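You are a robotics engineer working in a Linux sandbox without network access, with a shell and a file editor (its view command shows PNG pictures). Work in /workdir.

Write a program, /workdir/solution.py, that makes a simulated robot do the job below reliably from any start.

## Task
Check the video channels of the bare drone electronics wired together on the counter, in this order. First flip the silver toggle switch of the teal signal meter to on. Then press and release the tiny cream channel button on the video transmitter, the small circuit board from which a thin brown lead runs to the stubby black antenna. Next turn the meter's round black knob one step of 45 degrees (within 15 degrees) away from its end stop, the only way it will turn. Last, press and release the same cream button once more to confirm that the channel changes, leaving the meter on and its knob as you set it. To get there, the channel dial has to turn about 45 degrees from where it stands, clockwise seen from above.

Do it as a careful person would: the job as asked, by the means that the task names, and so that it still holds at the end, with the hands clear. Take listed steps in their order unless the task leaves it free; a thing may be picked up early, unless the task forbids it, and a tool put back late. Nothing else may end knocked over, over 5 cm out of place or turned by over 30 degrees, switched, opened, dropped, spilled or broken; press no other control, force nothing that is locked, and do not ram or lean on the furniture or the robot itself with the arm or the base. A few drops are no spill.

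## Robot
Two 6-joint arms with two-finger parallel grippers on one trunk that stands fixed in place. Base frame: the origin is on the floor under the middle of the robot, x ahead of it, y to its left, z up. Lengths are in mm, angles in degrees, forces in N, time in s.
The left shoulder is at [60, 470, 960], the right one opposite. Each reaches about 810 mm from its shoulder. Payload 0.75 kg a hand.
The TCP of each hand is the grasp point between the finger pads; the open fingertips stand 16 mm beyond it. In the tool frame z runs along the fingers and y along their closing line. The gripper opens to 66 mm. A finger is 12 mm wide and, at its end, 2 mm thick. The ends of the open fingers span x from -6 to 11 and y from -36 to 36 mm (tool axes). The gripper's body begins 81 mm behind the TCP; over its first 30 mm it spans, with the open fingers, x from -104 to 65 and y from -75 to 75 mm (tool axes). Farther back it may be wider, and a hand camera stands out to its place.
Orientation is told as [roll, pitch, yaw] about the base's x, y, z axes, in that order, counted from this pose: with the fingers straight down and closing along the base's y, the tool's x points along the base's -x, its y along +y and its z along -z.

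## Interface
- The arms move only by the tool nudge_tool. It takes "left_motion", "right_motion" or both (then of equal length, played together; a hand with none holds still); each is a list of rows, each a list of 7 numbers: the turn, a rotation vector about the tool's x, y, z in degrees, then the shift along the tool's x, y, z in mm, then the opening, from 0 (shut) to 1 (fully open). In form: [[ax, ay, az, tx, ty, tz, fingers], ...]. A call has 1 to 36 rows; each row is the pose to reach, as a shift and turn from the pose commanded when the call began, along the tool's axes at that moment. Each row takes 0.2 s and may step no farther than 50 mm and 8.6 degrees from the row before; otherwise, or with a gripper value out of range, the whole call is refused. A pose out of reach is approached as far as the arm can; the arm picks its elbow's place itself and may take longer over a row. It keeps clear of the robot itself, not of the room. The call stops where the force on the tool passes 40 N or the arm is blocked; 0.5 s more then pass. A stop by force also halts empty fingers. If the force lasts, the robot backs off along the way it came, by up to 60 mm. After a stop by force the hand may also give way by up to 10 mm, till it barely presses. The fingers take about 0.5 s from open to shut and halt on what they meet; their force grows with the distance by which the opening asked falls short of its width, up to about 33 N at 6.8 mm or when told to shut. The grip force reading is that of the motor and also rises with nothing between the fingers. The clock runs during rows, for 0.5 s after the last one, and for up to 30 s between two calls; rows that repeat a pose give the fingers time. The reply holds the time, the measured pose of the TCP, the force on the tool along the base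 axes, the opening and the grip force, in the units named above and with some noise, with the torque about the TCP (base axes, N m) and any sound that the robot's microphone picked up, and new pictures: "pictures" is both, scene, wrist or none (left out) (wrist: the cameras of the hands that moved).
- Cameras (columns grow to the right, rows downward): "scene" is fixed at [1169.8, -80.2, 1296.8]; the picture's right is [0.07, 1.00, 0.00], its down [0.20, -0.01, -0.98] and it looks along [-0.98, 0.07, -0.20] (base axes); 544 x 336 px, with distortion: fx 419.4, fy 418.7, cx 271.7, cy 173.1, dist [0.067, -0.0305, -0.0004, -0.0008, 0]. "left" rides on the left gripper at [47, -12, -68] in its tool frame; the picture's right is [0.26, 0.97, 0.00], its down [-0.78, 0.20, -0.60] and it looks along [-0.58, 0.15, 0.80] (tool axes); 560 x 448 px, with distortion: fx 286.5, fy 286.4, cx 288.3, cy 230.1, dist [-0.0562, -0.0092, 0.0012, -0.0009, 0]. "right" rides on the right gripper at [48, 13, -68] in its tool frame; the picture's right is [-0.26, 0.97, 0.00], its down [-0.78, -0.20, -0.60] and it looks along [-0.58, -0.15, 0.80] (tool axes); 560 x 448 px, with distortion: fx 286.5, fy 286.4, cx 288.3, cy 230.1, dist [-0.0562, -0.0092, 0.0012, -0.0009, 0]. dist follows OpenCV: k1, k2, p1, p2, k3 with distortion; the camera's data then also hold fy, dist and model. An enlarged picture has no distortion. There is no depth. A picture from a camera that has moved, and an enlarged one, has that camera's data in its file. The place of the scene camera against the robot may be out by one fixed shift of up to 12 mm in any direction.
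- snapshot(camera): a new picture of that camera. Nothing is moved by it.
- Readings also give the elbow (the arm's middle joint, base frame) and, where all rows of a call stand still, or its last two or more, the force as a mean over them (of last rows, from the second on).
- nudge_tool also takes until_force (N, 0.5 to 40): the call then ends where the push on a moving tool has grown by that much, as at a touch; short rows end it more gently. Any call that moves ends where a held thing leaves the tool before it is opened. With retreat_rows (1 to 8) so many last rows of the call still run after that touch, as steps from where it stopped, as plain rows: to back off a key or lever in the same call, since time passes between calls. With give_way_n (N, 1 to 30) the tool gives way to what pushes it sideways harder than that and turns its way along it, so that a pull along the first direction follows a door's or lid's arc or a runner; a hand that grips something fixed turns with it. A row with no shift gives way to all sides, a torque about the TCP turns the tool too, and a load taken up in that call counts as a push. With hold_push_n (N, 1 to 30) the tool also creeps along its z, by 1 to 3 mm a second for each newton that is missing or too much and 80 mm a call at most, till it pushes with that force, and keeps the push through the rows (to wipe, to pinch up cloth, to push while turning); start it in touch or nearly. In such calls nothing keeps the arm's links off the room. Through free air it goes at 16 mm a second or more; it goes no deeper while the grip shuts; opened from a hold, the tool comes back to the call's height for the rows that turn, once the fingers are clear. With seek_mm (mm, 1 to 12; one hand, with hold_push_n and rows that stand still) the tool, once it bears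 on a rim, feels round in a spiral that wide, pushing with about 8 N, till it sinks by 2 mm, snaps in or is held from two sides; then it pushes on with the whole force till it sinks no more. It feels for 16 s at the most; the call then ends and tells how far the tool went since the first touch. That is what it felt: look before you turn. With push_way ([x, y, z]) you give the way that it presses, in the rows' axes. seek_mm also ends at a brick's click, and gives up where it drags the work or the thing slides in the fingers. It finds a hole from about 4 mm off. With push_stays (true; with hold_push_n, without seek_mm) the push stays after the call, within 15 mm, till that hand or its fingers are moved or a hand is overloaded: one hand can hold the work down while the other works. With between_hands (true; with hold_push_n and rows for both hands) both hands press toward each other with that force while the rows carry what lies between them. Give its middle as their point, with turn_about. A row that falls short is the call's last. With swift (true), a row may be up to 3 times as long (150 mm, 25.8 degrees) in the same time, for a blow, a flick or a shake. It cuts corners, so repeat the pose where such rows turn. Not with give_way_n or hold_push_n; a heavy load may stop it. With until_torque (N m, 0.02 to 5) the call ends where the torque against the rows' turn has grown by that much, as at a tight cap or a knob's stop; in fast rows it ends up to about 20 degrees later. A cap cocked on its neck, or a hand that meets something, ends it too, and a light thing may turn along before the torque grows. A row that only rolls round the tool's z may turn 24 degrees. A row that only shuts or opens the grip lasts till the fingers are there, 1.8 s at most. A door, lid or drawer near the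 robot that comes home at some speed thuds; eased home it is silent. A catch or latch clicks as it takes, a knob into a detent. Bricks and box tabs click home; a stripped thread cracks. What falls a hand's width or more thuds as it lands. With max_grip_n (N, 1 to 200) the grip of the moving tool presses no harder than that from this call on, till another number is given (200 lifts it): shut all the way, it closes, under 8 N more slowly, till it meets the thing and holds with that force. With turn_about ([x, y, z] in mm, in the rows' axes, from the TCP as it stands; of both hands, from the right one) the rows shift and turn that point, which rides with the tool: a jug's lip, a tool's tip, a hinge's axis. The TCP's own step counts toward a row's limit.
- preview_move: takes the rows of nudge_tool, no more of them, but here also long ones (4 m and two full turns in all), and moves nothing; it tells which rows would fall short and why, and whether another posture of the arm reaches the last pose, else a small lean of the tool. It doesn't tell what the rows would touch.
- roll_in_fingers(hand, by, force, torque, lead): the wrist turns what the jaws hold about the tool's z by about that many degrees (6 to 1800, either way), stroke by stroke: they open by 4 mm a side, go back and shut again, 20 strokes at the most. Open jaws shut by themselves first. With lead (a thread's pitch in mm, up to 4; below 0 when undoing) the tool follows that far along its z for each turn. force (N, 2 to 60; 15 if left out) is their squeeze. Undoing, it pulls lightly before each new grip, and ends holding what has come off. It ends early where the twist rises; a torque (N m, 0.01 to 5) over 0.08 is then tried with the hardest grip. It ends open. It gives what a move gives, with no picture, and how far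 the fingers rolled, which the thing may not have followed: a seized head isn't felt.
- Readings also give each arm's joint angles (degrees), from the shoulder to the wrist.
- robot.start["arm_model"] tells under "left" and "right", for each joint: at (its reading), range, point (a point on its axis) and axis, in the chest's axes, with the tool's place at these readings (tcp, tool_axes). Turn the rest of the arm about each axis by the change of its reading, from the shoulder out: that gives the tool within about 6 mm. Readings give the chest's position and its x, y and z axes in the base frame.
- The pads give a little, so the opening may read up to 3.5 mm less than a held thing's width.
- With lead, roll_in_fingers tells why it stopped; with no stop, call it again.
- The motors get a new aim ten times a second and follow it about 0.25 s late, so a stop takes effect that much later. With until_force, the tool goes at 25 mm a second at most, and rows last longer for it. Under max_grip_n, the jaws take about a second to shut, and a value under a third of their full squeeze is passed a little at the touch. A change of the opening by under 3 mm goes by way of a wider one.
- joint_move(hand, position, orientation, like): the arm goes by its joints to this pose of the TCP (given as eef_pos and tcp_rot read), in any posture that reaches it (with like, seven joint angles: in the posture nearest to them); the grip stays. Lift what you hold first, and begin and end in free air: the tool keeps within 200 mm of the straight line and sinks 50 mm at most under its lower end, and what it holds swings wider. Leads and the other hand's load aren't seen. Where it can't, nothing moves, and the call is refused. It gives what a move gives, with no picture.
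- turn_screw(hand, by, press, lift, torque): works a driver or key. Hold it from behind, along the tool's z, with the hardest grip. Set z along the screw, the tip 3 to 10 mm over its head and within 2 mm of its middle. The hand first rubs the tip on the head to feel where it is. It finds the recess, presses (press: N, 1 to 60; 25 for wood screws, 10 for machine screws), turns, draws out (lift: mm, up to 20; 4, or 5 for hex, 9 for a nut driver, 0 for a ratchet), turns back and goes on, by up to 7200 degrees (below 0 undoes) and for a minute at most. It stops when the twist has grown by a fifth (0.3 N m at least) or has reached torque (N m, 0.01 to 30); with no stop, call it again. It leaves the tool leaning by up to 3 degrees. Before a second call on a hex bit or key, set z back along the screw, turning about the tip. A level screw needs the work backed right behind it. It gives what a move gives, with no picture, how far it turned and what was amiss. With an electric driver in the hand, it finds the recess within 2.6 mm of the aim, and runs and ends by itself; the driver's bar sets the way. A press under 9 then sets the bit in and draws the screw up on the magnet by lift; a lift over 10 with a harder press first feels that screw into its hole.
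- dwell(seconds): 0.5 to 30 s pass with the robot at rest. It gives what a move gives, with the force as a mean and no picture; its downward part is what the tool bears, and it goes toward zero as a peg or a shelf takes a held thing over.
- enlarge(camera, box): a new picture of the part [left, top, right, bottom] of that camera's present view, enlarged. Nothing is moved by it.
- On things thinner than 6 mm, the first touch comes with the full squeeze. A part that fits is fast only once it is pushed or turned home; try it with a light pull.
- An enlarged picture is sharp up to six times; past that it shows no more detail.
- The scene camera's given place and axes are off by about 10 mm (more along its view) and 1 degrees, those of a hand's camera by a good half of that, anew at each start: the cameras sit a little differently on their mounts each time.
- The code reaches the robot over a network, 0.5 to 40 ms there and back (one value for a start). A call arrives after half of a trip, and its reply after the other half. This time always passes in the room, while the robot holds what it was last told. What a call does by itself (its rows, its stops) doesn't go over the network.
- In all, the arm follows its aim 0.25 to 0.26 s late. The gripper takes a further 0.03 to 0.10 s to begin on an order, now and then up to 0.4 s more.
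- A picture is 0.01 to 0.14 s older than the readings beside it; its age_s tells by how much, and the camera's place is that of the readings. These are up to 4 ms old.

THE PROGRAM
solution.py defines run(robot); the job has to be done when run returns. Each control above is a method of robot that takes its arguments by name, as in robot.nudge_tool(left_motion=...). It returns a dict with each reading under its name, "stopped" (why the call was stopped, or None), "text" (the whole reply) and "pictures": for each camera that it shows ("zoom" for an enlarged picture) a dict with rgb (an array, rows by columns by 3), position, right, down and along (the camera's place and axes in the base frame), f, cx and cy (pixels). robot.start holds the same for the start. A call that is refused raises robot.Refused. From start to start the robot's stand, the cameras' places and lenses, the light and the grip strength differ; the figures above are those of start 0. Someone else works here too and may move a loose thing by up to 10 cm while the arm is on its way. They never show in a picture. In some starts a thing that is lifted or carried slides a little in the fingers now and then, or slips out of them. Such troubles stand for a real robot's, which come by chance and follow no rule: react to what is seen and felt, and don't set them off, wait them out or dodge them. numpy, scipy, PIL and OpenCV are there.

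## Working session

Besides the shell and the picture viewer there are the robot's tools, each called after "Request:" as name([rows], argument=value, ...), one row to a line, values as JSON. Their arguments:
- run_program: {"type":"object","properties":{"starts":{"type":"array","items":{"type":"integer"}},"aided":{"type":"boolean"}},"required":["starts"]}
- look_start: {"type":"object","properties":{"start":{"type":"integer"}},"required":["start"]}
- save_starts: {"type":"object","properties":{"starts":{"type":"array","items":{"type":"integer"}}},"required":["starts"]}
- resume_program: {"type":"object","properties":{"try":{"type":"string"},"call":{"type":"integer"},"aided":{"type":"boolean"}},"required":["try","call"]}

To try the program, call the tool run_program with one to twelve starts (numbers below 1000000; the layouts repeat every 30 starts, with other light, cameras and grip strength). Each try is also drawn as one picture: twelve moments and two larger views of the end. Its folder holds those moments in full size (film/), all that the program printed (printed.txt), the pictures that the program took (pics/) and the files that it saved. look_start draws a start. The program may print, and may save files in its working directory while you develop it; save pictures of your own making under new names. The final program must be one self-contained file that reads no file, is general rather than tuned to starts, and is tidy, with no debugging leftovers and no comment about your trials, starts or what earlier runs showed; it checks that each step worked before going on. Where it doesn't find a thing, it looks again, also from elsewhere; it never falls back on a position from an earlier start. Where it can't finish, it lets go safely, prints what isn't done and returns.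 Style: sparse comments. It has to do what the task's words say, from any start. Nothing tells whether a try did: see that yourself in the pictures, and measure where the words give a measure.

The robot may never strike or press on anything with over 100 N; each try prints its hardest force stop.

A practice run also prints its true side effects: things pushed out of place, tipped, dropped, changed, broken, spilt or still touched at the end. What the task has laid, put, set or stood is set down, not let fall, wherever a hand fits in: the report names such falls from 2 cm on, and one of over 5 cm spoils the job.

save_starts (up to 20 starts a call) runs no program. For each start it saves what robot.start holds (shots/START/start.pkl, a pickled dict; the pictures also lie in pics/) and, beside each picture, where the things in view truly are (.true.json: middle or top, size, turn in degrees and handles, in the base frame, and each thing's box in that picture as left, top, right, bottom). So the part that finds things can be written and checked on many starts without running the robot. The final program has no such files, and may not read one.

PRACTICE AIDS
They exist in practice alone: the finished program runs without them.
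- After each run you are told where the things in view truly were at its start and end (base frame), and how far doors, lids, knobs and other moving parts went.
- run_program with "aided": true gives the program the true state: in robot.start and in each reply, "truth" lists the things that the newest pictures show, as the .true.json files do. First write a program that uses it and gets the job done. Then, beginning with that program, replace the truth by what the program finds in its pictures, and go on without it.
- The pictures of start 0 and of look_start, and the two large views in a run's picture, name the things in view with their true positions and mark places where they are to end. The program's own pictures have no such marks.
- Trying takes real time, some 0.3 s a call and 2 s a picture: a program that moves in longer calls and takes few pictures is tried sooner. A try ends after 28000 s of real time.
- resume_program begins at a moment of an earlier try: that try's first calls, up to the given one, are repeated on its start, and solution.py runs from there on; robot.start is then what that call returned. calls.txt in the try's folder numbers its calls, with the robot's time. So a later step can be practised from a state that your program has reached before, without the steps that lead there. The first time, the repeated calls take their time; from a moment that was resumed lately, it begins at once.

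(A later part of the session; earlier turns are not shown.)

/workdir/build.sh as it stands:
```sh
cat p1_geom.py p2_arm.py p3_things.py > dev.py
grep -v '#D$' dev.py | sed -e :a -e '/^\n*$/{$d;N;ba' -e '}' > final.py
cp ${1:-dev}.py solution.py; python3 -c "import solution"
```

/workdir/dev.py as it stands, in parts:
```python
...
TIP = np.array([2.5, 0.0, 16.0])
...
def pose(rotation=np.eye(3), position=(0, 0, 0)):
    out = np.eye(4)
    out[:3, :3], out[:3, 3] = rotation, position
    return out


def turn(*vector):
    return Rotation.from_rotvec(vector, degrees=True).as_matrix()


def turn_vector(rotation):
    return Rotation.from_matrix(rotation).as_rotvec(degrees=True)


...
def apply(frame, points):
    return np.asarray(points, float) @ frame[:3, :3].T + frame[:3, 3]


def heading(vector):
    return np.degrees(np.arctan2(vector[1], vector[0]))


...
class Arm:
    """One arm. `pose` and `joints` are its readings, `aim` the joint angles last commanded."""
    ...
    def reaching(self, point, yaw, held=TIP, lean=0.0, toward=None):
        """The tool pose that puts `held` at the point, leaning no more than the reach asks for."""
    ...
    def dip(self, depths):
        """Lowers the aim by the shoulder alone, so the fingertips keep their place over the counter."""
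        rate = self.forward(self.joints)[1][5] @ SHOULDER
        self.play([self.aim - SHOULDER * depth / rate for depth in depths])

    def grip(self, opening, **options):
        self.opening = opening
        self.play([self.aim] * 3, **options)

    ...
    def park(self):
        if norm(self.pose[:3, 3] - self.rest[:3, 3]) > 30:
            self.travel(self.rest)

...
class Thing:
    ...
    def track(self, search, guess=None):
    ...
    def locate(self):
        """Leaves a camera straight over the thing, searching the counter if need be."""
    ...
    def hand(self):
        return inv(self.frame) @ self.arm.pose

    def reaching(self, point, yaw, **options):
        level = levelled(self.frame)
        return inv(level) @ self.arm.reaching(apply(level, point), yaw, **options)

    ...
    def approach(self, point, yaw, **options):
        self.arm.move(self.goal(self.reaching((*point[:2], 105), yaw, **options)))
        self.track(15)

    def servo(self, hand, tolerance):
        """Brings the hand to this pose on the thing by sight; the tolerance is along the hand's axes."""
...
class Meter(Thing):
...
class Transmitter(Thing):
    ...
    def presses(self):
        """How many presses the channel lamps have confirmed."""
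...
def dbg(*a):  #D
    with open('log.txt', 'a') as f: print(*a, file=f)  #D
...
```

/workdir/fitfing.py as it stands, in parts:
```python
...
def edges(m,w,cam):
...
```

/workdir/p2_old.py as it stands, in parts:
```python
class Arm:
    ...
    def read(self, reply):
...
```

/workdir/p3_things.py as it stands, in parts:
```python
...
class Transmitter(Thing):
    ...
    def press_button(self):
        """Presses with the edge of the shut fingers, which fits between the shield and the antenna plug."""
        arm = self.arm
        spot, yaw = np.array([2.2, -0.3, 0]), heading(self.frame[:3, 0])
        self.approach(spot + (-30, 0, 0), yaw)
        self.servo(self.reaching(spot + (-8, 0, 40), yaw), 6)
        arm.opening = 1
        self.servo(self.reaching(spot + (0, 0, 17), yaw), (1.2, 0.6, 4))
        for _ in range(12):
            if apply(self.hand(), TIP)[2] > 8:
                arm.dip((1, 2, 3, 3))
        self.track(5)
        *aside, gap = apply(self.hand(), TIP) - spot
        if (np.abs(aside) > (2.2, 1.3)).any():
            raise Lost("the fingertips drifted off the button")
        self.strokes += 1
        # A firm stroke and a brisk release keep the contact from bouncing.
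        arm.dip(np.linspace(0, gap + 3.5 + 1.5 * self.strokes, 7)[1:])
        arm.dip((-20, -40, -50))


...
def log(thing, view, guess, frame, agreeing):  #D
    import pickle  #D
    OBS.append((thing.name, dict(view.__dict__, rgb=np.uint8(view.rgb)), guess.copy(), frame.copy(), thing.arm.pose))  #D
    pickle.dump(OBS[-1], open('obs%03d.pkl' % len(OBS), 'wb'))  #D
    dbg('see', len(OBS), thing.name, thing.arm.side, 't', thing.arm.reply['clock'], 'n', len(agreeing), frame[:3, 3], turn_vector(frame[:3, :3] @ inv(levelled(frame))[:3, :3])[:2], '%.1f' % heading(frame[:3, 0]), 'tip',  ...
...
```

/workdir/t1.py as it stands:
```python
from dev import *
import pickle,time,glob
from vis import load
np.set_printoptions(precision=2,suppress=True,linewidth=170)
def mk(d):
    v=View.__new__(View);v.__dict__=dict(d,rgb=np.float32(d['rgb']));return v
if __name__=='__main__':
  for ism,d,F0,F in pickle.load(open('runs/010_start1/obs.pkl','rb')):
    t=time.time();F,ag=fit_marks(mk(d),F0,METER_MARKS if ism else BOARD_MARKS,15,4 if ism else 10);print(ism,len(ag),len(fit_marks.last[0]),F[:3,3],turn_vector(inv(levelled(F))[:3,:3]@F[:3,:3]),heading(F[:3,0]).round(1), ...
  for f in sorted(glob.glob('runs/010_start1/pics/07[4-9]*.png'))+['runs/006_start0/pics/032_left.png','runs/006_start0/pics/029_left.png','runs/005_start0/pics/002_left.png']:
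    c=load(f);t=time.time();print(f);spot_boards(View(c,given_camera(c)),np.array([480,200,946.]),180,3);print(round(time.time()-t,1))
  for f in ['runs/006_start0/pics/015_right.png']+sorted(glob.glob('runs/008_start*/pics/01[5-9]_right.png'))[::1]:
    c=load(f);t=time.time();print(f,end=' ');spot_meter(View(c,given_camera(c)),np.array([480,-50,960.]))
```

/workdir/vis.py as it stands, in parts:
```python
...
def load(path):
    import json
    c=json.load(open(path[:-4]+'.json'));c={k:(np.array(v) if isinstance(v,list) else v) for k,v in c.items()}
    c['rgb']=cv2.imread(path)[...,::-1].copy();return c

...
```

Request:
run_program(starts=[6,7,15,11], aided=true)

```text
start 6: the program ran to its end; ended at 879 s after 564 calls; force stops 0; side effects: none; picture: runs/022_start6/film.png
truly, at the start (base frame, mm): meter power switch middle [443.0, -42.0, 987.0], turned to -18.0 degrees (shut -18.0, open 18.0); channel dial middle [446.0, -88.0, 985.0], turned to -0.0 degrees (shut 0.0, open 180.0); battery pack middle [461.0, 455.0, 949.0], turned -87.0 degrees; black battery lead middle [462.0, 406.0, 949.0]; red battery lead middle [468.0, 406.0, 949.0]; third drone motor bell middle [400.0, 308.0, 950.0], turned to -0.0 degrees (shut 0.0, open 360.0); third drone motor middle [406.0, 311.0, 947.0], turned 35.0 degrees; motor leads middle [432.0, 304.0, 946.0]; fourth drone motor middle [413.0, 267.0, 947.0], turned 9.0 degrees; motor leads middle [436.0, 281.0, 945.0]; fourth drone motor bell middle [411.0, 258.0, 947.0], turned to 0.2 degrees (shut 0.0, open 360.0); flight stack case lid middle [546.0, 375.0, 974.0], turned to -0.0 degrees (shut 0.0, open 170.0); speed controller board middle [474.0, 307.0, 946.0], turned -86.0 degrees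; flight stack case middle [554.0, 382.0, 973.0], turned -51.0 degrees; motor leads middle [513.0, 306.0, 942.0]; ribbon cable middle [480.0, 260.0, 944.0]
truly, at the end (base frame, mm): meter power switch middle [443.0, -42.0, 987.0], turned to -18.0 degrees (shut -18.0, open 18.0); channel button middle [513.0, 129.0, 945.0], slid to -0.0 (shut 0.0, open 0.0); channel dial middle [446.0, -88.0, 985.0], turned to -0.0 degrees (shut 0.0, open 180.0); battery pack middle [461.0, 455.0, 949.0], turned -87.0 degrees; third drone motor bell middle [400.0, 308.0, 950.0], turned to -0.0 degrees (shut 0.0, open 360.0); third drone motor middle [406.0, 311.0, 947.0], turned 35.0 degrees; motor leads middle [432.0, 304.0, 946.0]; fourth drone motor middle [413.0, 267.0, 947.0], turned 9.0 degrees; motor leads middle [436.0, 281.0, 945.0]; fourth drone motor bell middle [411.0, 258.0, 947.0], turned to 0.2 degrees (shut 0.0, open 360.0); flight stack case lid middle [546.0, 375.0, 974.0], turned to -0.0 degrees (shut 0.0, open 170.0); speed controller board middle [474.0, 307.0, 946.0], turned -98.0 degrees; flight stack case middle [554.0, 382.0, 973.0], turned -51.0 degrees; motor leads middle [513.0, 306.0, 942.0]; ribbon cable middle [481.0, 260.0, 944.0]; drone camera middle [513.0, 279.0, 946.0], turned -80.0 degrees
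truly, parts that move: meter power switch turns from -18 (shut) to 18 (open) degrees: -18 at the start, -18 to -18 on the way, -18 at the end; channel dial turns from 0 (shut) to 180 (open) degrees: -0 at the start, -0 to -0 on the way, -0 at the end; third drone motor bell turns from 0 (shut) to 360 (open) degrees: -0 at the start, -0 to -0 on the way, -0 at the end; fourth drone motor bell turns from 0 (shut) to 360 (open) degrees: 0.2 at the start, 0.2 to 0.2 on the way, 0.2 at the end; flight stack case lid turns from 0 (shut) to 170 (open) degrees: -0 at the start, -0 to -0 on the way, -0 at the end; first drone motor bell turns from 0 (shut) to 360 (open) degrees: -0 at the start, -0 to -0 on the way, -0 at the end; second drone motor bell turns from 0 (shut) to 360 (open) degrees: 0 at the start, 0 to 0 on the way, 0 at the end; channel button slides from 0 (shut) to 0 (open) mm: -0 at the start, -0 to 0.5 on the way, -0 at the end

start 7: the program ran to its end; ended at 845 s after 549 calls; force stops 0; side effects: none; picture: runs/022_start7/film.png
truly, at the start (base frame, mm): meter power switch middle [443.0, 8.0, 987.0], turned to -18.0 degrees (shut -18.0, open 18.0); channel dial middle [446.0, -38.0, 985.0], turned to -0.0 degrees (shut 0.0, open 180.0); third drone motor bell middle [400.0, 358.0, 950.0], turned to -0.0 degrees (shut 0.0, open 360.0); black battery lead middle [462.0, 456.0, 949.0]; battery pack middle [461.0, 505.0, 949.0], turned -87.0 degrees; red battery lead middle [468.0, 456.0, 949.0]; balance plug middle [459.0, 435.0, 942.0], turned -134.0 degrees; motor leads middle [432.0, 354.0, 946.0]; battery plug middle [468.0, 427.0, 943.0], turned 78.0 degrees; drone power socket middle [469.0, 421.0, 943.0], turned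 78.0 degrees; black power lead middle [465.0, 386.0, 942.0]; fourth drone motor bell middle [411.0, 308.0, 947.0], turned to 0.2 degrees (shut 0.0, open 360.0); motor leads middle [436.0, 331.0, 945.0]; red power lead middle [477.0, 387.0, 942.0]; speed controller board middle [474.0, 357.0, 946.0], turned -86.0 degrees; flight stack case lid middle [546.0, 425.0, 974.0], turned to -0.0 degrees (shut 0.0, open 170.0)
truly, at the end (base frame, mm): meter power switch middle [443.0, 8.0, 987.0], turned to -18.0 degrees (shut -18.0, open 18.0); channel button middle [511.0, 178.0, 945.0], slid to -0.0 (shut 0.0, open 0.0); channel dial middle [446.0, -38.0, 985.0], turned to -0.0 degrees (shut 0.0, open 180.0); third drone motor bell middle [400.0, 358.0, 950.0], turned to -0.0 degrees (shut 0.0, open 360.0); black battery lead middle [462.0, 456.0, 949.0]; battery pack middle [461.0, 505.0, 949.0], turned -87.0 degrees; red battery lead middle [468.0, 456.0, 949.0]; motor leads middle [432.0, 354.0, 946.0]; drone power socket middle [469.0, 421.0, 943.0], turned 78.0 degrees; fourth drone motor bell middle [411.0, 308.0, 947.0], turned to 0.2 degrees (shut 0.0, open 360.0); motor leads middle [436.0, 331.0, 945.0]; red power lead middle [477.0, 387.0, 942.0]; speed controller board middle [474.0, 357.0, 946.0], turned -93.0 degrees; flight stack case lid middle [546.0, 425.0, 974.0], turned to -0.0 degrees (shut 0.0, open 170.0); ribbon cable middle [480.0, 310.0, 944.0]; motor leads middle [513.0, 356.0, 942.0]
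truly, parts that move: meter power switch turns from -18 (shut) to 18 (open) degrees: -18 at the start, -18 to -18 on the way, -18 at the end; channel dial turns from 0 (shut) to 180 (open) degrees: -0 at the start, -0 to -0 on the way, -0 at the end; third drone motor bell turns from 0 (shut) to 360 (open) degrees: -0 at the start, -0 to -0 on the way, -0 at the end; fourth drone motor bell turns from 0 (shut) to 360 (open) degrees: 0.2 at the start, 0.2 to 0.2 on the way, 0.2 at the end; flight stack case lid turns from 0 (shut) to 170 (open) degrees: -0 at the start, -0 to -0 on the way, -0 at the end; first drone motor bell turns from 0 (shut) to 360 (open) degrees: -0 at the start, -0 to -0 on the way, -0 at the end; second drone motor bell turns from 0 (shut) to 360 (open) degrees: 0 at the start, 0 to 0 on the way, -0 at the end; channel button slides from 0 (shut) to 0 (open) mm: -0 at the start, -0 to 0.5 on the way, -0 at the end

start 15: the program ran to its end; ended at 832 s after 505 calls; force stops 0; side effects: none; picture: runs/022_start15/film.png
truly, at the start (base frame, mm): meter power switch middle [393.0, 8.0, 987.0], turned to -18.0 degrees (shut -18.0, open 18.0); channel dial middle [396.0, -38.0, 985.0], turned to -0.0 degrees (shut 0.0, open 180.0); black battery lead middle [412.0, 456.0, 949.0]; battery pack middle [411.0, 505.0, 949.0], turned -87.0 degrees; red battery lead middle [418.0, 456.0, 949.0]; balance lead middle [414.0, 457.0, 946.0]; third drone motor bell middle [350.0, 358.0, 950.0], turned to -0.0 degrees (shut 0.0, open 360.0); balance plug middle [409.0, 435.0, 942.0], turned -134.0 degrees; third drone motor middle [356.0, 361.0, 947.0], turned 35.0 degrees; battery plug middle [418.0, 427.0, 943.0],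 turned 78.0 degrees; drone power socket middle [419.0, 421.0, 943.0], turned 78.0 degrees; motor leads middle [382.0, 354.0, 946.0]; black power lead middle [415.0, 386.0, 942.0]; red power lead middle [427.0, 387.0, 942.0]; motor leads middle [386.0, 331.0, 945.0]; fourth drone motor middle [363.0, 317.0, 947.0], turned 9.0 degrees
truly, at the end (base frame, mm): meter power switch middle [393.0, 8.0, 987.0], turned to -18.0 degrees (shut -18.0, open 18.0); channel button middle [461.0, 178.0, 945.0], slid to -0.0 (shut 0.0, open 0.0); channel dial middle [396.0, -38.0, 985.0], turned to -0.0 degrees (shut 0.0, open 180.0); black battery lead middle [412.0, 456.0, 949.0]; battery pack middle [411.0, 505.0, 949.0], turned -87.0 degrees; red battery lead middle [418.0, 456.0, 949.0]; third drone motor bell middle [350.0, 358.0, 950.0], turned to -0.0 degrees (shut 0.0, open 360.0); battery plug middle [418.0, 427.0, 943.0], turned 78.0 degrees; drone power socket middle [419.0, 421.0, 943.0], turned 78.0 degrees; motor leads middle [382.0, 354.0, 946.0]; black power lead middle [415.0, 386.0, 942.0]; red power lead middle [427.0, 387.0, 942.0]; motor leads middle [386.0, 331.0, 945.0]; fourth drone motor bell middle [361.0, 308.0, 947.0], turned to 0.2 degrees (shut 0.0, open 360.0); flight stack case lid middle [496.0, 425.0, 974.0], turned to -0.0 degrees (shut 0.0, open 170.0); speed controller board middle [424.0, 357.0, 946.0], turned -93.0 degrees
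truly, parts that move: meter power switch turns from -18 (shut) to 18 (open) degrees: -18 at the start, -18 to -18 on the way, -18 at the end; channel dial turns from 0 (shut) to 180 (open) degrees: -0 at the start, -0 to -0 on the way, -0 at the end; third drone motor bell turns from 0 (shut) to 360 (open) degrees: -0 at the start, -0 to -0 on the way, -0 at the end; flight stack case lid turns from 0 (shut) to 170 (open) degrees: -0 at the start, -0 to -0 on the way, -0 at the end; first drone motor bell turns from 0 (shut) to 360 (open) degrees: -0 at the start, -0 to -0 on the way, -0 at the end; second drone motor bell turns from 0 (shut) to 360 (open) degrees: 0 at the start, 0 to 0 on the way, 0 at the end; fourth drone motor bell turns from 0 (shut) to 360 (open) degrees: 0.2 at the start, 0.2 to 0.2 on the way, 0.2 at the end; channel button slides from 0 (shut) to 0 (open) mm: -0 at the start, -0 to 0.5 on the way, -0 at the end

start 11: the program ran to its end; ended at 880 s after 596 calls; force stops 0; side effects: none; picture: runs/022_start11/film.png
truly, at the start (base frame, mm): meter power switch middle [493.0, 8.0, 987.0], turned to -18.0 degrees (shut -18.0, open 18.0); channel dial middle [496.0, -38.0, 985.0], turned to -0.0 degrees (shut 0.0, open 180.0); black battery lead middle [512.0, 456.0, 949.0]; battery pack middle [511.0, 505.0, 949.0], turned -87.0 degrees; red battery lead middle [518.0, 456.0, 949.0]; balance plug middle [509.0, 435.0, 942.0], turned -134.0 degrees; fourth drone motor middle [463.0, 317.0, 947.0], turned 9.0 degrees; battery plug middle [518.0, 427.0, 943.0], turned 78.0 degrees; drone power socket middle [519.0, 421.0, 943.0], turned 78.0 degrees; fourth drone motor bell middle [461.0, 308.0, 947.0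], turned to 0.2 degrees (shut 0.0, open 360.0); black power lead middle [515.0, 386.0, 942.0]; speed controller board middle [524.0, 357.0, 946.0], turned -86.0 degrees; flight stack case lid middle [596.0, 425.0, 974.0], turned to -0.0 degrees (shut 0.0, open 170.0); motor leads middle [563.0, 356.0, 942.0]; flight stack case middle [604.0, 432.0, 973.0], turned -51.0 degrees; flight controller board middle [541.0, 280.0, 944.0], turned -84.0 degrees
truly, at the end (base frame, mm): meter power switch middle [493.0, 8.0, 987.0], turned to -18.0 degrees (shut -18.0, open 18.0); channel button middle [563.0, 178.0, 945.0], slid to -0.0 (shut 0.0, open 0.0); channel dial middle [496.0, -38.0, 985.0], turned to -0.0 degrees (shut 0.0, open 180.0); fourth drone motor middle [463.0, 317.0, 947.0], turned 9.0 degrees; fourth drone motor bell middle [461.0, 308.0, 947.0], turned to 0.2 degrees (shut 0.0, open 360.0); flight controller board middle [541.0, 280.0, 944.0], turned -84.0 degrees; radio receiver middle [535.0, 224.0, 942.0], turned -88.0 degrees; transmitter control wire middle [550.0, 238.0, 944.0]; transmitter power wire middle [555.0, 240.0, 944.0]; transmitter video wire middle [556.0, 239.0, 945.0]; aerial lead middle [534.0, 202.0, 944.0]; receiver aerial middle [537.0, 187.0, 946.0], turned -76.0 degrees; video transmitter board middle [560.0, 194.0, 943.0], turned 104.0 degrees
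truly, parts that move: meter power switch turns from -18 (shut) to 18 (open) degrees: -18 at the start, -18 to -18 on the way, -18 at the end; channel dial turns from 0 (shut) to 180 (open) degrees: -0 at the start, -0 to -0 on the way, -0 at the end; fourth drone motor bell turns from 0 (shut) to 360 (open) degrees: 0.2 at the start, 0.2 to 0.2 on the way, 0.2 at the end; flight stack case lid turns from 0 (shut) to 170 (open) degrees: -0 at the start, -0 to -0 on the way, -0 at the end; first drone motor bell turns from 0 (shut) to 360 (open) degrees: -0 at the start, -0 to -0 on the way, -0 at the end; throttle stick turns from -26 (shut) to 26 (open) degrees: -26 at the start, -26 to -26 on the way, -26 at the end; throttle stick gimbal turns from -26 (shut) to 26 (open) degrees: -0 at the start, -0 to -0 on the way, -0 at the end; radio power switch turns from -18 (shut) to 18 (open) degrees: -18 at the start, -18 to -18 on the way, -18 at the end
```

```bash
cd /workdir; grep -h PRESS runs/022*/log.txt | awk '{ if ($2=="LOST") {$3=""; print} else print $2,$3,$4,$5,$6,$7}' | sort | uniq -c; grep -h PRESS runs/022*/log.txt | grep -v LOST | grep -v -E "clicks (10|01) steps 1"; for r in runs/022_start*; do echo $r $(grep -c place $r/log.txt) $(grep place $r/log.txt | tail -1); done
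```

```text
      1 one 15 clicks 00 steps 1
     34 one 15 clicks 01 steps 1
      1 one 15 clicks 01 steps 2
      2 one 15 clicks 02 steps 1
      2 one 15 clicks 02 steps 2
     38 one 40 clicks 01 steps 1
      2 one 40 clicks 02 steps 1
     37 split 15 clicks 10 steps 1
      1 split 15 clicks 11 steps 1
      2 split 15 clicks 20 steps 1
     38 split 40 clicks 10 steps 1
      1 split 40 clicks 20 steps 1
      1 split 40 clicks 20 steps 2
PRESS one 40 clicks 02 steps 1 before [-0.42 -0.86  4.1 ] turn -0.5 moved [ 0.7 -0.6  0.3]
PRESS one 15 clicks 02 steps 2 before [-0.49 -0.52  7.19] turn -0.1 moved [0.7 0.4 1.2]
PRESS split 40 clicks 20 steps 2 before [-0.39 -0.82  3.65] turn 0.2 moved [ 0.6 -0.   0.3]
PRESS one 15 clicks 02 steps 1 before [-0.64 -0.24  1.75] turn 0.1 moved [ 0.5 -0.5  0.7]
PRESS one 15 clicks 02 steps 1 before [-0.14 -0.43  4.79] turn -0.2 moved [ 0.2 -0.1 -0. ]
PRESS one 15 clicks 01 steps 2 before [-0.32 -1.09  4.04] turn 0.0 moved [ 0.9 -0.2  0.1]
PRESS one 15 clicks 00 steps 1 before [ 0.2  -0.21  1.05] turn 0.1 moved [ 0.5 -0.2  0.1]
PRESS split 15 clicks 20 steps 1 before [0.18 0.07 6.52] turn 0.1 moved [ 0.1 -0.   0.7]
PRESS split 40 clicks 20 steps 1 before [-0.37 -0.81  4.49] turn -0.0 moved [-0.2 -0.5 -0.3]
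PRESS one 40 clicks 02 steps 1 before [0.46 0.22 7.69] turn 0.7 moved [-0.7 -0.6 -0.4]
PRESS split 15 clicks 11 steps 1 before [0.33 0.77 5.39] turn 2.2 moved [-0.5 -0.9  0.5]
PRESS one 15 clicks 02 steps 2 before [-0.96 -0.01  4.52] turn -1.0 moved [-1.5 -0.8  0.7]
PRESS split 15 clicks 20 steps 1 before [0.33 0.1  5.58] turn 0.5 moved [ 0.  -0.3  1.6]
runs/022_start11 82 place [0.15 0.14 0.93] [-0.47 -0.76 0.08] [-0.34 0.89 -1.12 0.52 -0.07 -0.98]
runs/022_start15 108 place [-0.25 0.26 -0.67] [0.53 0.74 0.03] [ 0.17 -0.91 1.1 -0.29 -1.11 0.03]
runs/022_start6 96 place [-0.78 0.45 -0.62] [0.55 0.99 0.03] [ 0.32 -1.02 -0.07 -0.03 0.82 1.1 ]
runs/022_start7 95 place [-0.37 0.01 -0.19] [2.36 3.75 0.27] [ 0.08 -0.09 -1.09 0.37 1.5 0.38]
```

```bash
cd /workdir && cat > pstat.py <<'E'
import re,glob,sys,numpy as np
R=[]
for f in sum([glob.glob('runs/%s*/log.txt'%r) for r in sys.argv[1:]],[]):
    for l in open(f):
        m=re.match(r'PRESS (\S+) (\S+) clicks (\d+) steps (\d) before \[([^\]]*)\] turn (\S+)',l)
        if m: R.append([sum(map(int,m[3])),int(m[4]),*map(float,m[5].split()),abs(float(m[6]))])
R=np.array(R);odd=(R[:,0]>1)|(R[:,1]!=1)
print(len(R),odd.sum(),(R[:,1]!=1).sum(),R[:,2:5].mean(0),R[:,2:5].std(0))
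for c,edges in((2,[-3,-1,-.5,0,.5,3]),(3,[-3,-.8,-.4,0,.4,3]),(4,[0,3.5,5,6.5,12])):
    print([(a,int(((R[:,c]>=a)&(R[:,c]<b)).sum()),int((odd&(R[:,c]>=a)&(R[:,c]<b)).sum()),int(((R[:,1]!=1)&(R[:,c]>=a)&(R[:,c]<b)).sum())) for a,b in zip(edges,edges[1:])])
print('turn>0.8',(R[:,5]>.8).sum(),(odd&(R[:,5]>.8)).sum())
E
python3 pstat.py 021 022; python3 - <<'E'
import sys;sys.argv=['x']
from t1 import *
name,d,F0,F,P=pickle.load(open('runs/019_start8/obs029.pkl','rb'))[:5];v=mk(d)
im=np.uint8(v.rgb)[270:420,170:330]
cv2.imwrite('pics/a.png',cv2.resize(np.uint8(255*(im/255.)**.6),None,fx=5,fy=5,interpolation=cv2.INTER_CUBIC)[...,::-1])
E
```

```text
276 21 7 [-0.12586957 -0.17423913  5.95655797] [0.61462635 0.50332928 1.68492509]
[(-3, 17, 1, 1), (-1, 66, 3, 1), (-0.5, 79, 9, 5), (0, 74, 7, 0), (0.5, 40, 1, 0)]
[(-3, 25, 5, 3), (-0.8, 59, 4, 1), (-0.4, 94, 5, 3), (0, 65, 4, 0), (0.4, 33, 3, 0)]
[(0, 21, 3, 1), (3.5, 52, 7, 3), (5, 88, 6, 1), (6.5, 113, 5, 2)]
turn>0.8 8 5
```

View /workdir/pics/a.png

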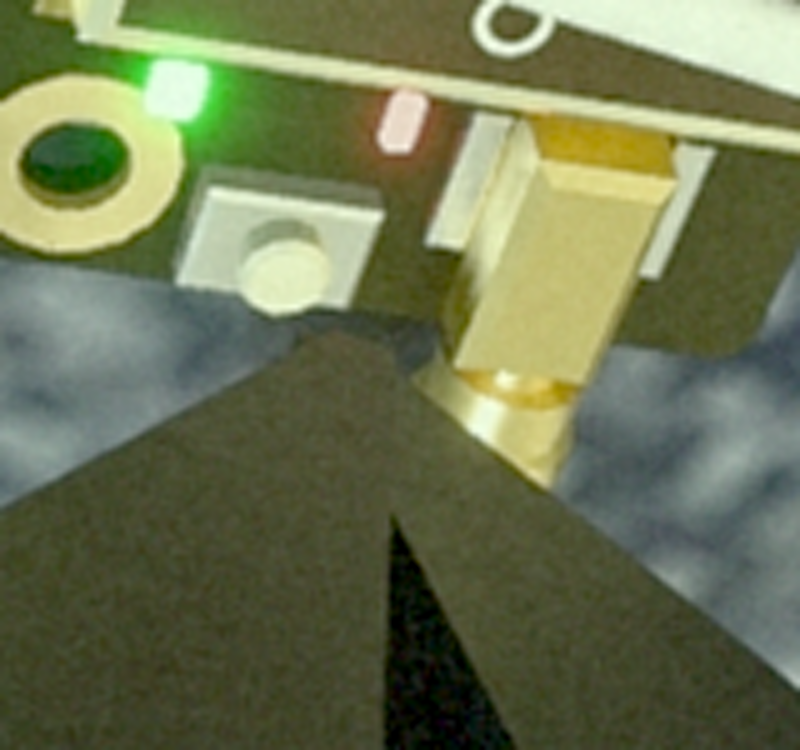

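```bash
cd /workdir && cat > exp.py <<'E'
def run(robot):
    global log
    log=lambda *a:None
    d=np.array([t for t in robot.start['truth'] if t['name']=='channel dial'][0]['pivot'])
    arms = [Arm(robot, side) for side in ("right", "left")]
    M=Meter(arms);M.frame=pose(position=d+[24,18,0]);B=Transmitter(M);B.frame=pose(turn(0,0,-72),d+[62,216,-28])
    def where(): return apply(B.hand(),TIP)
    fresh=True;rng=np.random.default_rng(int(robot.start['pictures']['left']['rgb'].sum()))
    for k in range(96):
      try:
        opening=(k//4)%2;over=rng.choice([4,7]);speed=rng.choice([1.2,5]);spot=np.array([rng.choice([1.9,3.3]),rng.choice([-.5,.3]),0])
        if fresh:
            B.locate();arm=B.arm;yaw=heading(B.frame[:3, 0])
            B.approach(spot + (-30, 0, 0), yaw)
            B.servo(B.reaching(spot + (-8, 0, 40), yaw), 6)
            fresh=False
        if arm.opening!=opening: arm.grip(opening);arm.grip(opening)
        B.servo(B.reaching(spot + (0, 0, 17), yaw), (1.2, 0.7, 4))
        for _ in range(12):
            if where()[2] > 8: arm.dip((1, 2, 3, 3))
        B.track(5);a=where();F=B.frame.copy();B.presses();n0=sum(B.lit);w=arm.width
        stroke=a[2]+over
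        arm.dip([*np.arange(speed,stroke,speed),stroke]);c=arm.reply['text'].count('click')
        try:
            B.track(5);b=where();Fd=B.frame.copy()
        except Lost: b=np.full(3,9.);Fd=F
        arm.dip((-20,-40,-48,-48));c2=arm.reply['text'].count('click');B.track(8);F1=B.frame.copy();B.presses()
        dbg('PRESS',opening,over,speed,c,c2,(sum(B.lit)-n0)%4,w,*a.round(2),*b.round(2),*turn_vector(F[:3,:3].T@Fd[:3,:3]).round(1),turn_vector(F[:3,:3].T@F1[:3,:3])[2].round(1))
      except Lost as e:
        dbg('PRESS LOST',k,e);fresh=True
    arm.park()
E
cat dev.py exp.py > solution.py
```

```text
(no output)
```

Request:
run_program(starts=[9,10,18,13,17], aided=true)

```text
start 9: the program ran to its end; ended at 2090 s after 1399 calls; force stops 0; side effects: none; picture: runs/023_start9/film.png
truly, at the start (base frame, mm): meter power switch middle [443.0, -42.0, 987.0], turned to -18.0 degrees (shut -18.0, open 18.0); channel dial middle [446.0, -88.0, 985.0], turned to -0.0 degrees (shut 0.0, open 180.0); battery pack middle [461.0, 455.0, 949.0], turned -87.0 degrees; black battery lead middle [462.0, 406.0, 949.0]; red battery lead middle [468.0, 406.0, 949.0]; balance plug middle [459.0, 385.0, 942.0], turned -134.0 degrees; third drone motor bell middle [400.0, 308.0, 950.0], turned to -0.0 degrees (shut 0.0, open 360.0); battery plug middle [468.0, 377.0, 943.0], turned 78.0 degrees; drone power socket middle [469.0, 371.0, 943.0], turned 78.0 degrees; motor leads middle [432.0, 304.0, 946.0]; fourth drone motor middle [413.0, 267.0, 947.0], turned 9.0 degrees; motor leads middle [436.0, 281.0, 945.0]; fourth drone motor bell middle [411.0, 258.0, 947.0], turned to 0.2 degrees (shut 0.0, open 360.0); flight stack case lid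 middle [546.0, 375.0, 974.0], turned to -0.0 degrees (shut 0.0, open 170.0); speed controller board middle [474.0, 307.0, 946.0], turned -86.0 degrees; flight stack case middle [554.0, 382.0, 973.0], turned -51.0 degrees
truly, at the end (base frame, mm): meter power switch middle [443.0, -42.0, 987.0], turned to -18.0 degrees (shut -18.0, open 18.0); channel button middle [517.0, 129.0, 945.0], slid to -0.0 (shut 0.0, open 0.0); channel dial middle [446.0, -88.0, 985.0], turned to -0.0 degrees (shut 0.0, open 180.0); battery pack middle [461.0, 456.0, 949.0], turned -87.0 degrees; third drone motor bell middle [400.0, 309.0, 950.0], turned to 0.0 degrees (shut 0.0, open 360.0); motor leads middle [432.0, 305.0, 946.0]; motor leads middle [435.0, 281.0, 945.0]; fourth drone motor bell middle [411.0, 259.0, 947.0], turned to 0.5 degrees (shut 0.0, open 360.0); speed controller board middle [473.0, 307.0, 946.0], turned -80.0 degrees; flight stack case lid middle [546.0, 375.0, 974.0], turned to -0.0 degrees (shut 0.0, open 170.0); flight stack case middle [554.0, 382.0, 973.0], turned -51.0 degrees; motor leads middle [513.0, 306.0, 942.0]; first drone motor bell middle [544.0, 316.0, 947.0], turned to 0.0 degrees (shut 0.0, open 360.0); drone camera middle [520.0, 266.0, 946.0], turned -94.0 degrees; flight controller board middle [486.0, 229.0, 944.0], turned -88.0 degrees; second drone motor bell middle [543.0, 268.0, 947.0], turned to -0.0 degrees (shut 0.0, open 360.0)
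truly, parts that move: meter power switch turns from -18 (shut) to 18 (open) degrees: -18 at the start, -18 to -18 on the way, -18 at the end; channel dial turns from 0 (shut) to 180 (open) degrees: -0 at the start, -0 to -0 on the way, -0 at the end; third drone motor bell turns from 0 (shut) to 360 (open) degrees: -0 at the start, -0 to -0 on the way, 0 at the end; fourth drone motor bell turns from 0 (shut) to 360 (open) degrees: 0.2 at the start, 0.2 to 0.5 on the way, 0.5 at the end; flight stack case lid turns from 0 (shut) to 170 (open) degrees: -0 at the start, -0 to -0 on the way, -0 at the end; first drone motor bell turns from 0 (shut) to 360 (open) degrees: -0 at the start, -0 to -0 on the way, 0 at the end; second drone motor bell turns from 0 (shut) to 360 (open) degrees: 0 at the start, 0 to 0 on the way, -0 at the end; channel button slides from 0 (shut) to 0 (open) mm: -0 at the start, -0 to 0.5 on the way, -0 at the end

start 10: the program ran to its end; ended at 2272 s after 1460 calls; force stops 0; side effects: none; picture: runs/023_start10/film.png
truly, at the start (base frame, mm): meter power switch middle [443.0, 8.0, 987.0], turned to -18.0 degrees (shut -18.0, open 18.0); channel dial middle [446.0, -38.0, 985.0], turned to -0.0 degrees (shut 0.0, open 180.0); third drone motor bell middle [400.0, 358.0, 950.0], turned to -0.0 degrees (shut 0.0, open 360.0); black battery lead middle [462.0, 456.0, 949.0]; battery pack middle [461.0, 505.0, 949.0], turned -87.0 degrees; red battery lead middle [468.0, 456.0, 949.0]; balance plug middle [459.0, 435.0, 942.0], turned -134.0 degrees; motor leads middle [432.0, 354.0, 946.0]; battery plug middle [468.0, 427.0, 943.0], turned 78.0 degrees; drone power socket middle [469.0, 421.0, 943.0],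 turned 78.0 degrees; black power lead middle [465.0, 386.0, 942.0]; fourth drone motor bell middle [411.0, 308.0, 947.0], turned to 0.2 degrees (shut 0.0, open 360.0); motor leads middle [436.0, 331.0, 945.0]; red power lead middle [477.0, 387.0, 942.0]; speed controller board middle [474.0, 357.0, 946.0], turned -86.0 degrees; flight stack case lid middle [546.0, 425.0, 974.0], turned to -0.0 degrees (shut 0.0, open 170.0)
truly, at the end (base frame, mm): meter power switch middle [443.0, 8.0, 987.0], turned to -18.0 degrees (shut -18.0, open 18.0); channel button middle [518.0, 179.0, 945.0], slid to -0.0 (shut 0.0, open 0.0); channel dial middle [446.0, -38.0, 985.0], turned to -0.0 degrees (shut 0.0, open 180.0); third drone motor bell middle [400.0, 358.0, 950.0], turned to 0.0 degrees (shut 0.0, open 360.0); black battery lead middle [462.0, 456.0, 949.0]; battery pack middle [461.0, 505.0, 949.0], turned -87.0 degrees; red battery lead middle [468.0, 456.0, 949.0]; motor leads middle [432.0, 354.0, 946.0]; battery plug middle [468.0, 428.0, 943.0], turned 89.0 degrees; drone power socket middle [469.0, 421.0, 943.0], turned 89.0 degrees; fourth drone motor bell middle [411.0, 309.0, 947.0], turned to 0.5 degrees (shut 0.0, open 360.0); motor leads middle [435.0, 331.0, 945.0]; red power lead middle [477.0, 388.0, 942.0]; speed controller board middle [474.0, 357.0, 946.0], turned -72.0 degrees; flight stack case lid middle [546.0, 425.0, 974.0], turned to -0.0 degrees (shut 0.0, open 170.0); ribbon cable middle [479.0, 310.0, 944.0]
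truly, parts that move: meter power switch turns from -18 (shut) to 18 (open) degrees: -18 at the start, -18 to -18 on the way, -18 at the end; channel dial turns from 0 (shut) to 180 (open) degrees: -0 at the start, -0 to -0 on the way, -0 at the end; third drone motor bell turns from 0 (shut) to 360 (open) degrees: -0 at the start, -0 to -0 on the way, 0 at the end; fourth drone motor bell turns from 0 (shut) to 360 (open) degrees: 0.2 at the start, 0.2 to 0.5 on the way, 0.5 at the end; flight stack case lid turns from 0 (shut) to 170 (open) degrees: -0 at the start, -0 to -0 on the way, -0 at the end; first drone motor bell turns from 0 (shut) to 360 (open) degrees: -0 at the start, -0 to -0 on the way, -0 at the end; second drone motor bell turns from 0 (shut) to 360 (open) degrees: 0 at the start, 0 to 0 on the way, 0 at the end; channel button slides from 0 (shut) to 0 (open) mm: -0 at the start, -0 to 0.5 on the way, -0 at the end

start 18: the program ran to its end; ended at 2157 s after 1409 calls; force stops 0; side effects: none; picture: runs/023_start18/film.png
truly, at the start (base frame, mm): meter power switch middle [393.0, 8.0, 987.0], turned to -18.0 degrees (shut -18.0, open 18.0); channel dial middle [396.0, -38.0, 985.0], turned to -0.0 degrees (shut 0.0, open 180.0); black battery lead middle [412.0, 456.0, 949.0]; battery pack middle [411.0, 505.0, 949.0], turned -87.0 degrees; red battery lead middle [418.0, 456.0, 949.0]; balance lead middle [414.0, 457.0, 946.0]; third drone motor bell middle [350.0, 358.0, 950.0], turned to -0.0 degrees (shut 0.0, open 360.0); balance plug middle [409.0, 435.0, 942.0], turned -134.0 degrees; third drone motor middle [356.0, 361.0, 947.0], turned 35.0 degrees; battery plug middle [418.0, 427.0, 943.0],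 turned 78.0 degrees; drone power socket middle [419.0, 421.0, 943.0], turned 78.0 degrees; motor leads middle [382.0, 354.0, 946.0]; motor leads middle [386.0, 331.0, 945.0]; fourth drone motor middle [363.0, 317.0, 947.0], turned 9.0 degrees; flight stack case lid middle [496.0, 425.0, 974.0], turned to -0.0 degrees (shut 0.0, open 170.0); fourth drone motor bell middle [361.0, 308.0, 947.0], turned to 0.2 degrees (shut 0.0, open 360.0)
truly, at the end (base frame, mm): meter power switch middle [393.0, 8.0, 987.0], turned to -18.0 degrees (shut -18.0, open 18.0); channel button middle [468.0, 180.0, 945.0], slid to -0.0 (shut 0.0, open 0.0); channel dial middle [396.0, -38.0, 985.0], turned to -0.0 degrees (shut 0.0, open 180.0); battery pack middle [411.0, 505.0, 949.0], turned -87.0 degrees; third drone motor bell middle [350.0, 358.0, 950.0], turned to -0.0 degrees (shut 0.0, open 360.0); flight stack case lid middle [496.0, 425.0, 974.0], turned to -0.0 degrees (shut 0.0, open 170.0); fourth drone motor bell middle [361.0, 308.0, 947.0], turned to 0.2 degrees (shut 0.0, open 360.0); speed controller board middle [424.0, 357.0, 946.0], turned -85.0 degrees; flight stack case middle [504.0, 432.0, 973.0], turned -51.0 degrees; drone camera middle [466.0, 328.0, 946.0], turned -82.0 degrees; first drone motor bell middle [494.0, 366.0, 947.0], turned to -0.0 degrees (shut 0.0, open 360.0); flight controller board middle [442.0, 281.0, 944.0], turned -82.0 degrees; second drone motor bell middle [493.0, 318.0, 947.0], turned to 0.0 degrees (shut 0.0, open 360.0); transmitter control wire middle [453.0, 239.0, 943.0]; transmitter power wire middle [458.0, 242.0, 944.0]; transmitter video wire middle [458.0, 240.0, 945.0]
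truly, parts that move: meter power switch turns from -18 (shut) to 18 (open) degrees: -18 at the start, -18 to -18 on the way, -18 at the end; channel dial turns from 0 (shut) to 180 (open) degrees: -0 at the start, -0 to -0 on the way, -0 at the end; third drone motor bell turns from 0 (shut) to 360 (open) degrees: -0 at the start, -0 to -0 on the way, -0 at the end; flight stack case lid turns from 0 (shut) to 170 (open) degrees: -0 at the start, -0 to -0 on the way, -0 at the end; fourth drone motor bell turns from 0 (shut) to 360 (open) degrees: 0.2 at the start, 0.2 to 0.2 on the way, 0.2 at the end; first drone motor bell turns from 0 (shut) to 360 (open) degrees: -0 at the start, -0 to -0 on the way, -0 at the end; second drone motor bell turns from 0 (shut) to 360 (open) degrees: 0 at the start, 0 to 0 on the way, 0 at the end; channel button slides from 0 (shut) to 0 (open) mm: -0 at the start, -0 to 0.5 on the way, -0 at the end

start 13: the program ran to its end; ended at 2329 s after 1522 calls; force stops 0; side effects: none; picture: runs/023_start13/film.png
truly, at the start (base frame, mm): meter power switch middle [493.0, 8.0, 987.0], turned to -18.0 degrees (shut -18.0, open 18.0); channel dial middle [496.0, -38.0, 985.0], turned to -0.0 degrees (shut 0.0, open 180.0); third drone motor bell middle [450.0, 358.0, 950.0], turned to -0.0 degrees (shut 0.0, open 360.0); third drone motor middle [456.0, 361.0, 947.0], turned 35.0 degrees; black battery lead middle [512.0, 456.0, 949.0]; battery pack middle [511.0, 505.0, 949.0], turned -87.0 degrees; red battery lead middle [518.0, 456.0, 949.0]; balance plug middle [509.0, 435.0, 942.0], turned -134.0 degrees; fourth drone motor middle [463.0, 317.0, 947.0], turned 9.0 degrees; battery plug middle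 [518.0, 427.0, 943.0], turned 78.0 degrees; fourth drone motor bell middle [461.0, 308.0, 947.0], turned to 0.2 degrees (shut 0.0, open 360.0); drone power socket middle [519.0, 421.0, 943.0], turned 78.0 degrees; motor leads middle [486.0, 331.0, 945.0]; black power lead middle [515.0, 386.0, 942.0]; red power lead middle [527.0, 387.0, 942.0]; speed controller board middle [524.0, 357.0, 946.0], turned -86.0 degrees
truly, at the end (base frame, mm): meter power switch middle [493.0, 8.0, 987.0], turned to -18.0 degrees (shut -18.0, open 18.0); channel button middle [578.0, 186.0, 945.0], slid to -0.0 (shut 0.0, open 0.0); channel dial middle [496.0, -38.0, 985.0], turned to -0.0 degrees (shut 0.0, open 180.0); third drone motor bell middle [450.0, 358.0, 950.0], turned to -0.0 degrees (shut 0.0, open 360.0); third drone motor middle [455.0, 361.0, 947.0], turned 32.0 degrees; fourth drone motor middle [462.0, 317.0, 947.0], turned 10.0 degrees; fourth drone motor bell middle [461.0, 309.0, 947.0], turned to 1.0 degrees (shut 0.0, open 360.0); motor leads middle [485.0, 331.0, 945.0]; flight controller board middle [548.0, 285.0, 944.0], turned -71.0 degrees; receiver wires middle [547.0, 254.0, 944.0]; radio receiver middle [544.0, 228.0, 942.0], turned -94.0 degrees; transmitter control wire middle [563.0, 245.0, 943.0]; transmitter power wire middle [568.0, 248.0, 944.0]; transmitter video wire middle [569.0, 246.0, 945.0]; aerial lead middle [541.0, 206.0, 944.0]; receiver aerial middle [542.0, 191.0, 945.0], turned -82.0 degrees
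truly, parts that move: meter power switch turns from -18 (shut) to 18 (open) degrees: -18 at the start, -18 to -18 on the way, -18 at the end; channel dial turns from 0 (shut) to 180 (open) degrees: -0 at the start, -0 to -0 on the way, -0 at the end; third drone motor bell turns from 0 (shut) to 360 (open) degrees: -0 at the start, -0 to -0 on the way, -0 at the end; fourth drone motor bell turns from 0 (shut) to 360 (open) degrees: 0.2 at the start, 0.2 to 1 on the way, 1 at the end; flight stack case lid turns from 0 (shut) to 170 (open) degrees: -0 at the start, -0 to -0 on the way, -0 at the end; channel button slides from 0 (shut) to 0 (open) mm: -0 at the start, -0 to 0.5 on the way, -0 at the end

start 17: the program ran to its end; ended at 2283 s after 1495 calls; force stops 0; side effects: none; picture: runs/023_start17/film.png
truly, at the start (base frame, mm): meter power switch middle [493.0, 8.0, 987.0], turned to -18.0 degrees (shut -18.0, open 18.0); channel dial middle [496.0, -38.0, 985.0], turned to -0.0 degrees (shut 0.0, open 180.0); black battery lead middle [512.0, 456.0, 949.0]; battery pack middle [511.0, 505.0, 949.0], turned -87.0 degrees; red battery lead middle [518.0, 456.0, 949.0]; balance plug middle [509.0, 435.0, 942.0], turned -134.0 degrees; fourth drone motor middle [463.0, 317.0, 947.0], turned 9.0 degrees; battery plug middle [518.0, 427.0, 943.0], turned 78.0 degrees; drone power socket middle [519.0, 421.0, 943.0], turned 78.0 degrees; fourth drone motor bell middle [461.0, 308.0, 947.0], turned to 0.2 degrees (shut 0.0, open 360.0); black power lead middle [515.0, 386.0, 942.0]; speed controller board middle [524.0, 357.0, 946.0], turned -86.0 degrees; flight stack case lid middle [596.0, 425.0, 974.0], turned to -0.0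 degrees (shut 0.0, open 170.0); motor leads middle [563.0, 356.0, 942.0]; flight stack case middle [604.0, 432.0, 973.0], turned -51.0 degrees; motor leads middle [567.0, 338.0, 942.0]
truly, at the end (base frame, mm): meter power switch middle [493.0, 8.0, 987.0], turned to -18.0 degrees (shut -18.0, open 18.0); channel button middle [571.0, 184.0, 945.0], slid to -0.0 (shut 0.0, open 0.0); channel dial middle [496.0, -38.0, 985.0], turned to -0.0 degrees (shut 0.0, open 180.0); fourth drone motor middle [463.0, 317.0, 947.0], turned 9.0 degrees; fourth drone motor bell middle [461.0, 309.0, 947.0], turned to 0.3 degrees (shut 0.0, open 360.0); flight controller board middle [528.0, 278.0, 944.0], turned -99.0 degrees; radio receiver middle [525.0, 225.0, 942.0], turned -73.0 degrees; transmitter control wire middle [539.0, 237.0, 944.0]; transmitter power wire middle [544.0, 240.0, 944.0]; transmitter video wire middle [545.0, 238.0, 946.0]; aerial lead middle [530.0, 203.0, 944.0]; receiver aerial middle [536.0, 190.0, 946.0], turned -61.0 degrees; video transmitter board middle [563.0, 198.0, 943.0], turned 133.0 degrees
truly, parts that move: meter power switch turns from -18 (shut) to 18 (open) degrees: -18 at the start, -18 to -18 on the way, -18 at the end; channel dial turns from 0 (shut) to 180 (open) degrees: -0 at the start, -0 to -0 on the way, -0 at the end; fourth drone motor bell turns from 0 (shut) to 360 (open) degrees: 0.2 at the start, 0.2 to 0.3 on the way, 0.3 at the end; flight stack case lid turns from 0 (shut) to 170 (open) degrees: -0 at the start, -0 to -0 on the way, -0 at the end; first drone motor bell turns from 0 (shut) to 360 (open) degrees: -0 at the start, -0 to -0 on the way, -0 at the end; throttle stick turns from -26 (shut) to 26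 (open) degrees: -26 at the start, -26 to -26 on the way, -26 at the end; throttle stick gimbal turns from -26 (shut) to 26 (open) degrees: -0 at the start, -0 to -0 on the way, -0 at the end; channel button slides from 0 (shut) to 0 (open) mm: -0 at the start, -0 to 0.5 on the way, -0 at the end
```

```bash
cd /workdir && cat > pstat.py <<'E'
import re,glob,sys,numpy as np
np.set_printoptions(precision=2,suppress=True,linewidth=200)
R=[]
for f in sum([glob.glob('runs/%s*/log.txt'%r) for r in sys.argv[1:]],[]):
    L=[l.split() for l in open(f) if l.startswith('PRESS')]
    r=np.array([list(map(float,l[1:])) for l in L if l[1]!='LOST']);R+=list(r)
    print(f,len(r),'lost',len(L)-len(r),'odd',((r[:,3]+r[:,4]>1)|(r[:,5]!=1)).sum(),'dbl',(r[:,5]>1).sum())
R=np.array(R);odd=(R[:,3]+R[:,4]>1)|(R[:,5]>1);dbl=R[:,5]>1;none=R[:,5]==0
for name,c,edges in(('f0',0,None),('f1',1,None),('f2',2,None),('x',10,[0,1.5,2.3,3,3.7,9]),('y',11,[-3,-.6,-.2,.2,.6,9]),('z0',9,[0,3.5,5,6.5,30])):
    G=[(v,R[:,c]==v) for v in np.unique(R[:,c])] if edges is None else [(a,(R[:,c]>=a)&(R[:,c]<b)) for a,b in zip(edges,edges[1:])]
    print(name,' | '.join('%g: n%d odd%d dbl%d none%d'%(v,m.sum(),odd[m].sum(),dbl[m].sum(),none[m].sum()) for v,m in G))
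print(R[dbl|(R[:,10]==9)])
E
python3 pstat.py 023
```

```text
runs/023_start9/log.txt 96 lost 0 odd 2 dbl 0
runs/023_start17/log.txt 96 lost 0 odd 4 dbl 1
runs/023_start18/log.txt 96 lost 0 odd 5 dbl 0
runs/023_start13/log.txt 96 lost 0 odd 3 dbl 0
runs/023_start10/log.txt 96 lost 0 odd 9 dbl 0
f0 0: n240 odd12 dbl1 none3 | 1: n240 odd6 dbl0 none2
f1 4: n248 odd8 dbl0 none5 | 7: n232 odd10 dbl1 none0
f2 1.2: n233 odd11 dbl1 none1 | 5: n247 odd7 dbl0 none4
x 0: n49 odd2 dbl1 none0 | 1.5: n130 odd6 dbl0 none1 | 2.3: n117 odd1 dbl0 none2 | 3: n124 odd7 dbl0 none2 | 3.7: n60 odd2 dbl0 none0
y -3: n67 odd1 dbl0 none0 | -0.6: n65 odd6 dbl0 none0 | -0.2: n127 odd4 dbl1 none2 | 0.2: n100 odd4 dbl0 none1 | 0.6: n121 odd3 dbl0 none2
z0 0: n34 odd1 dbl0 none1 | 3.5: n70 odd2 dbl0 none0 | 5: n160 odd6 dbl0 none2 | 6.5: n216 odd9 dbl1 none2
[[ 0.    7.    1.2   2.    0.    2.    0.    1.72  0.2   7.36  0.99 -0.   -0.21 -0.5   0.4  -0.2   0.  ]]
```

```bash
cd /workdir && rm -rf runs/02[123]*/pics runs/02[12]*/obs*.pkl && python3 - <<'E'
s=open('p3_things.py').read()
s=s.replace("np.array([2.2, -0.3, 0])","np.array([2.6, -0.2, 0])")
s=s.replace("(1.2, 0.6, 4))","(1.2, 0.7, 4))")
s=s.replace("arm.dip(np.linspace(0, gap + 3.5 + 1.5 * self.strokes, 7)[1:])","arm.dip(np.linspace(0, gap + 5 + self.strokes, 4)[1:])")
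open('p3_things.py','w').write(s)
E
sh build.sh; cat > rep.py <<'E'
import re,glob,sys,numpy as np
for f in sorted(sum([glob.glob('runs/%s*/log.txt'%r) for r in sys.argv[1:]],[])):
    L=open(f).read().split('\n')
    g=lambda k:[l for l in L if l.strip().startswith(k)]
    n=lambda name:[int(l.split()[7]) for l in g('see') if name in l]
    print(f.split('/')[1],'on',['%.0f/%.1f/%.1f'%tuple(map(float,l.split()[1:])) for l in g('is_on')],'lamps',''.join(l.split()[1] for l in g('lamps')),'dial',[l.split()[1] for l in g('dial')],'clicks',[l.count('click') for l in g('!!')],'grip',[l.split()[1] for l in g('gripped')],'places',len(g('place')))
    print('    meter',n('meter'),'board',n('transmitter'),g('LOST'),[l for l in g('!!') if 'click' not in l],open(f.replace('log','printed')).read().strip()[-300:])
E
```

```text
(no output)
```

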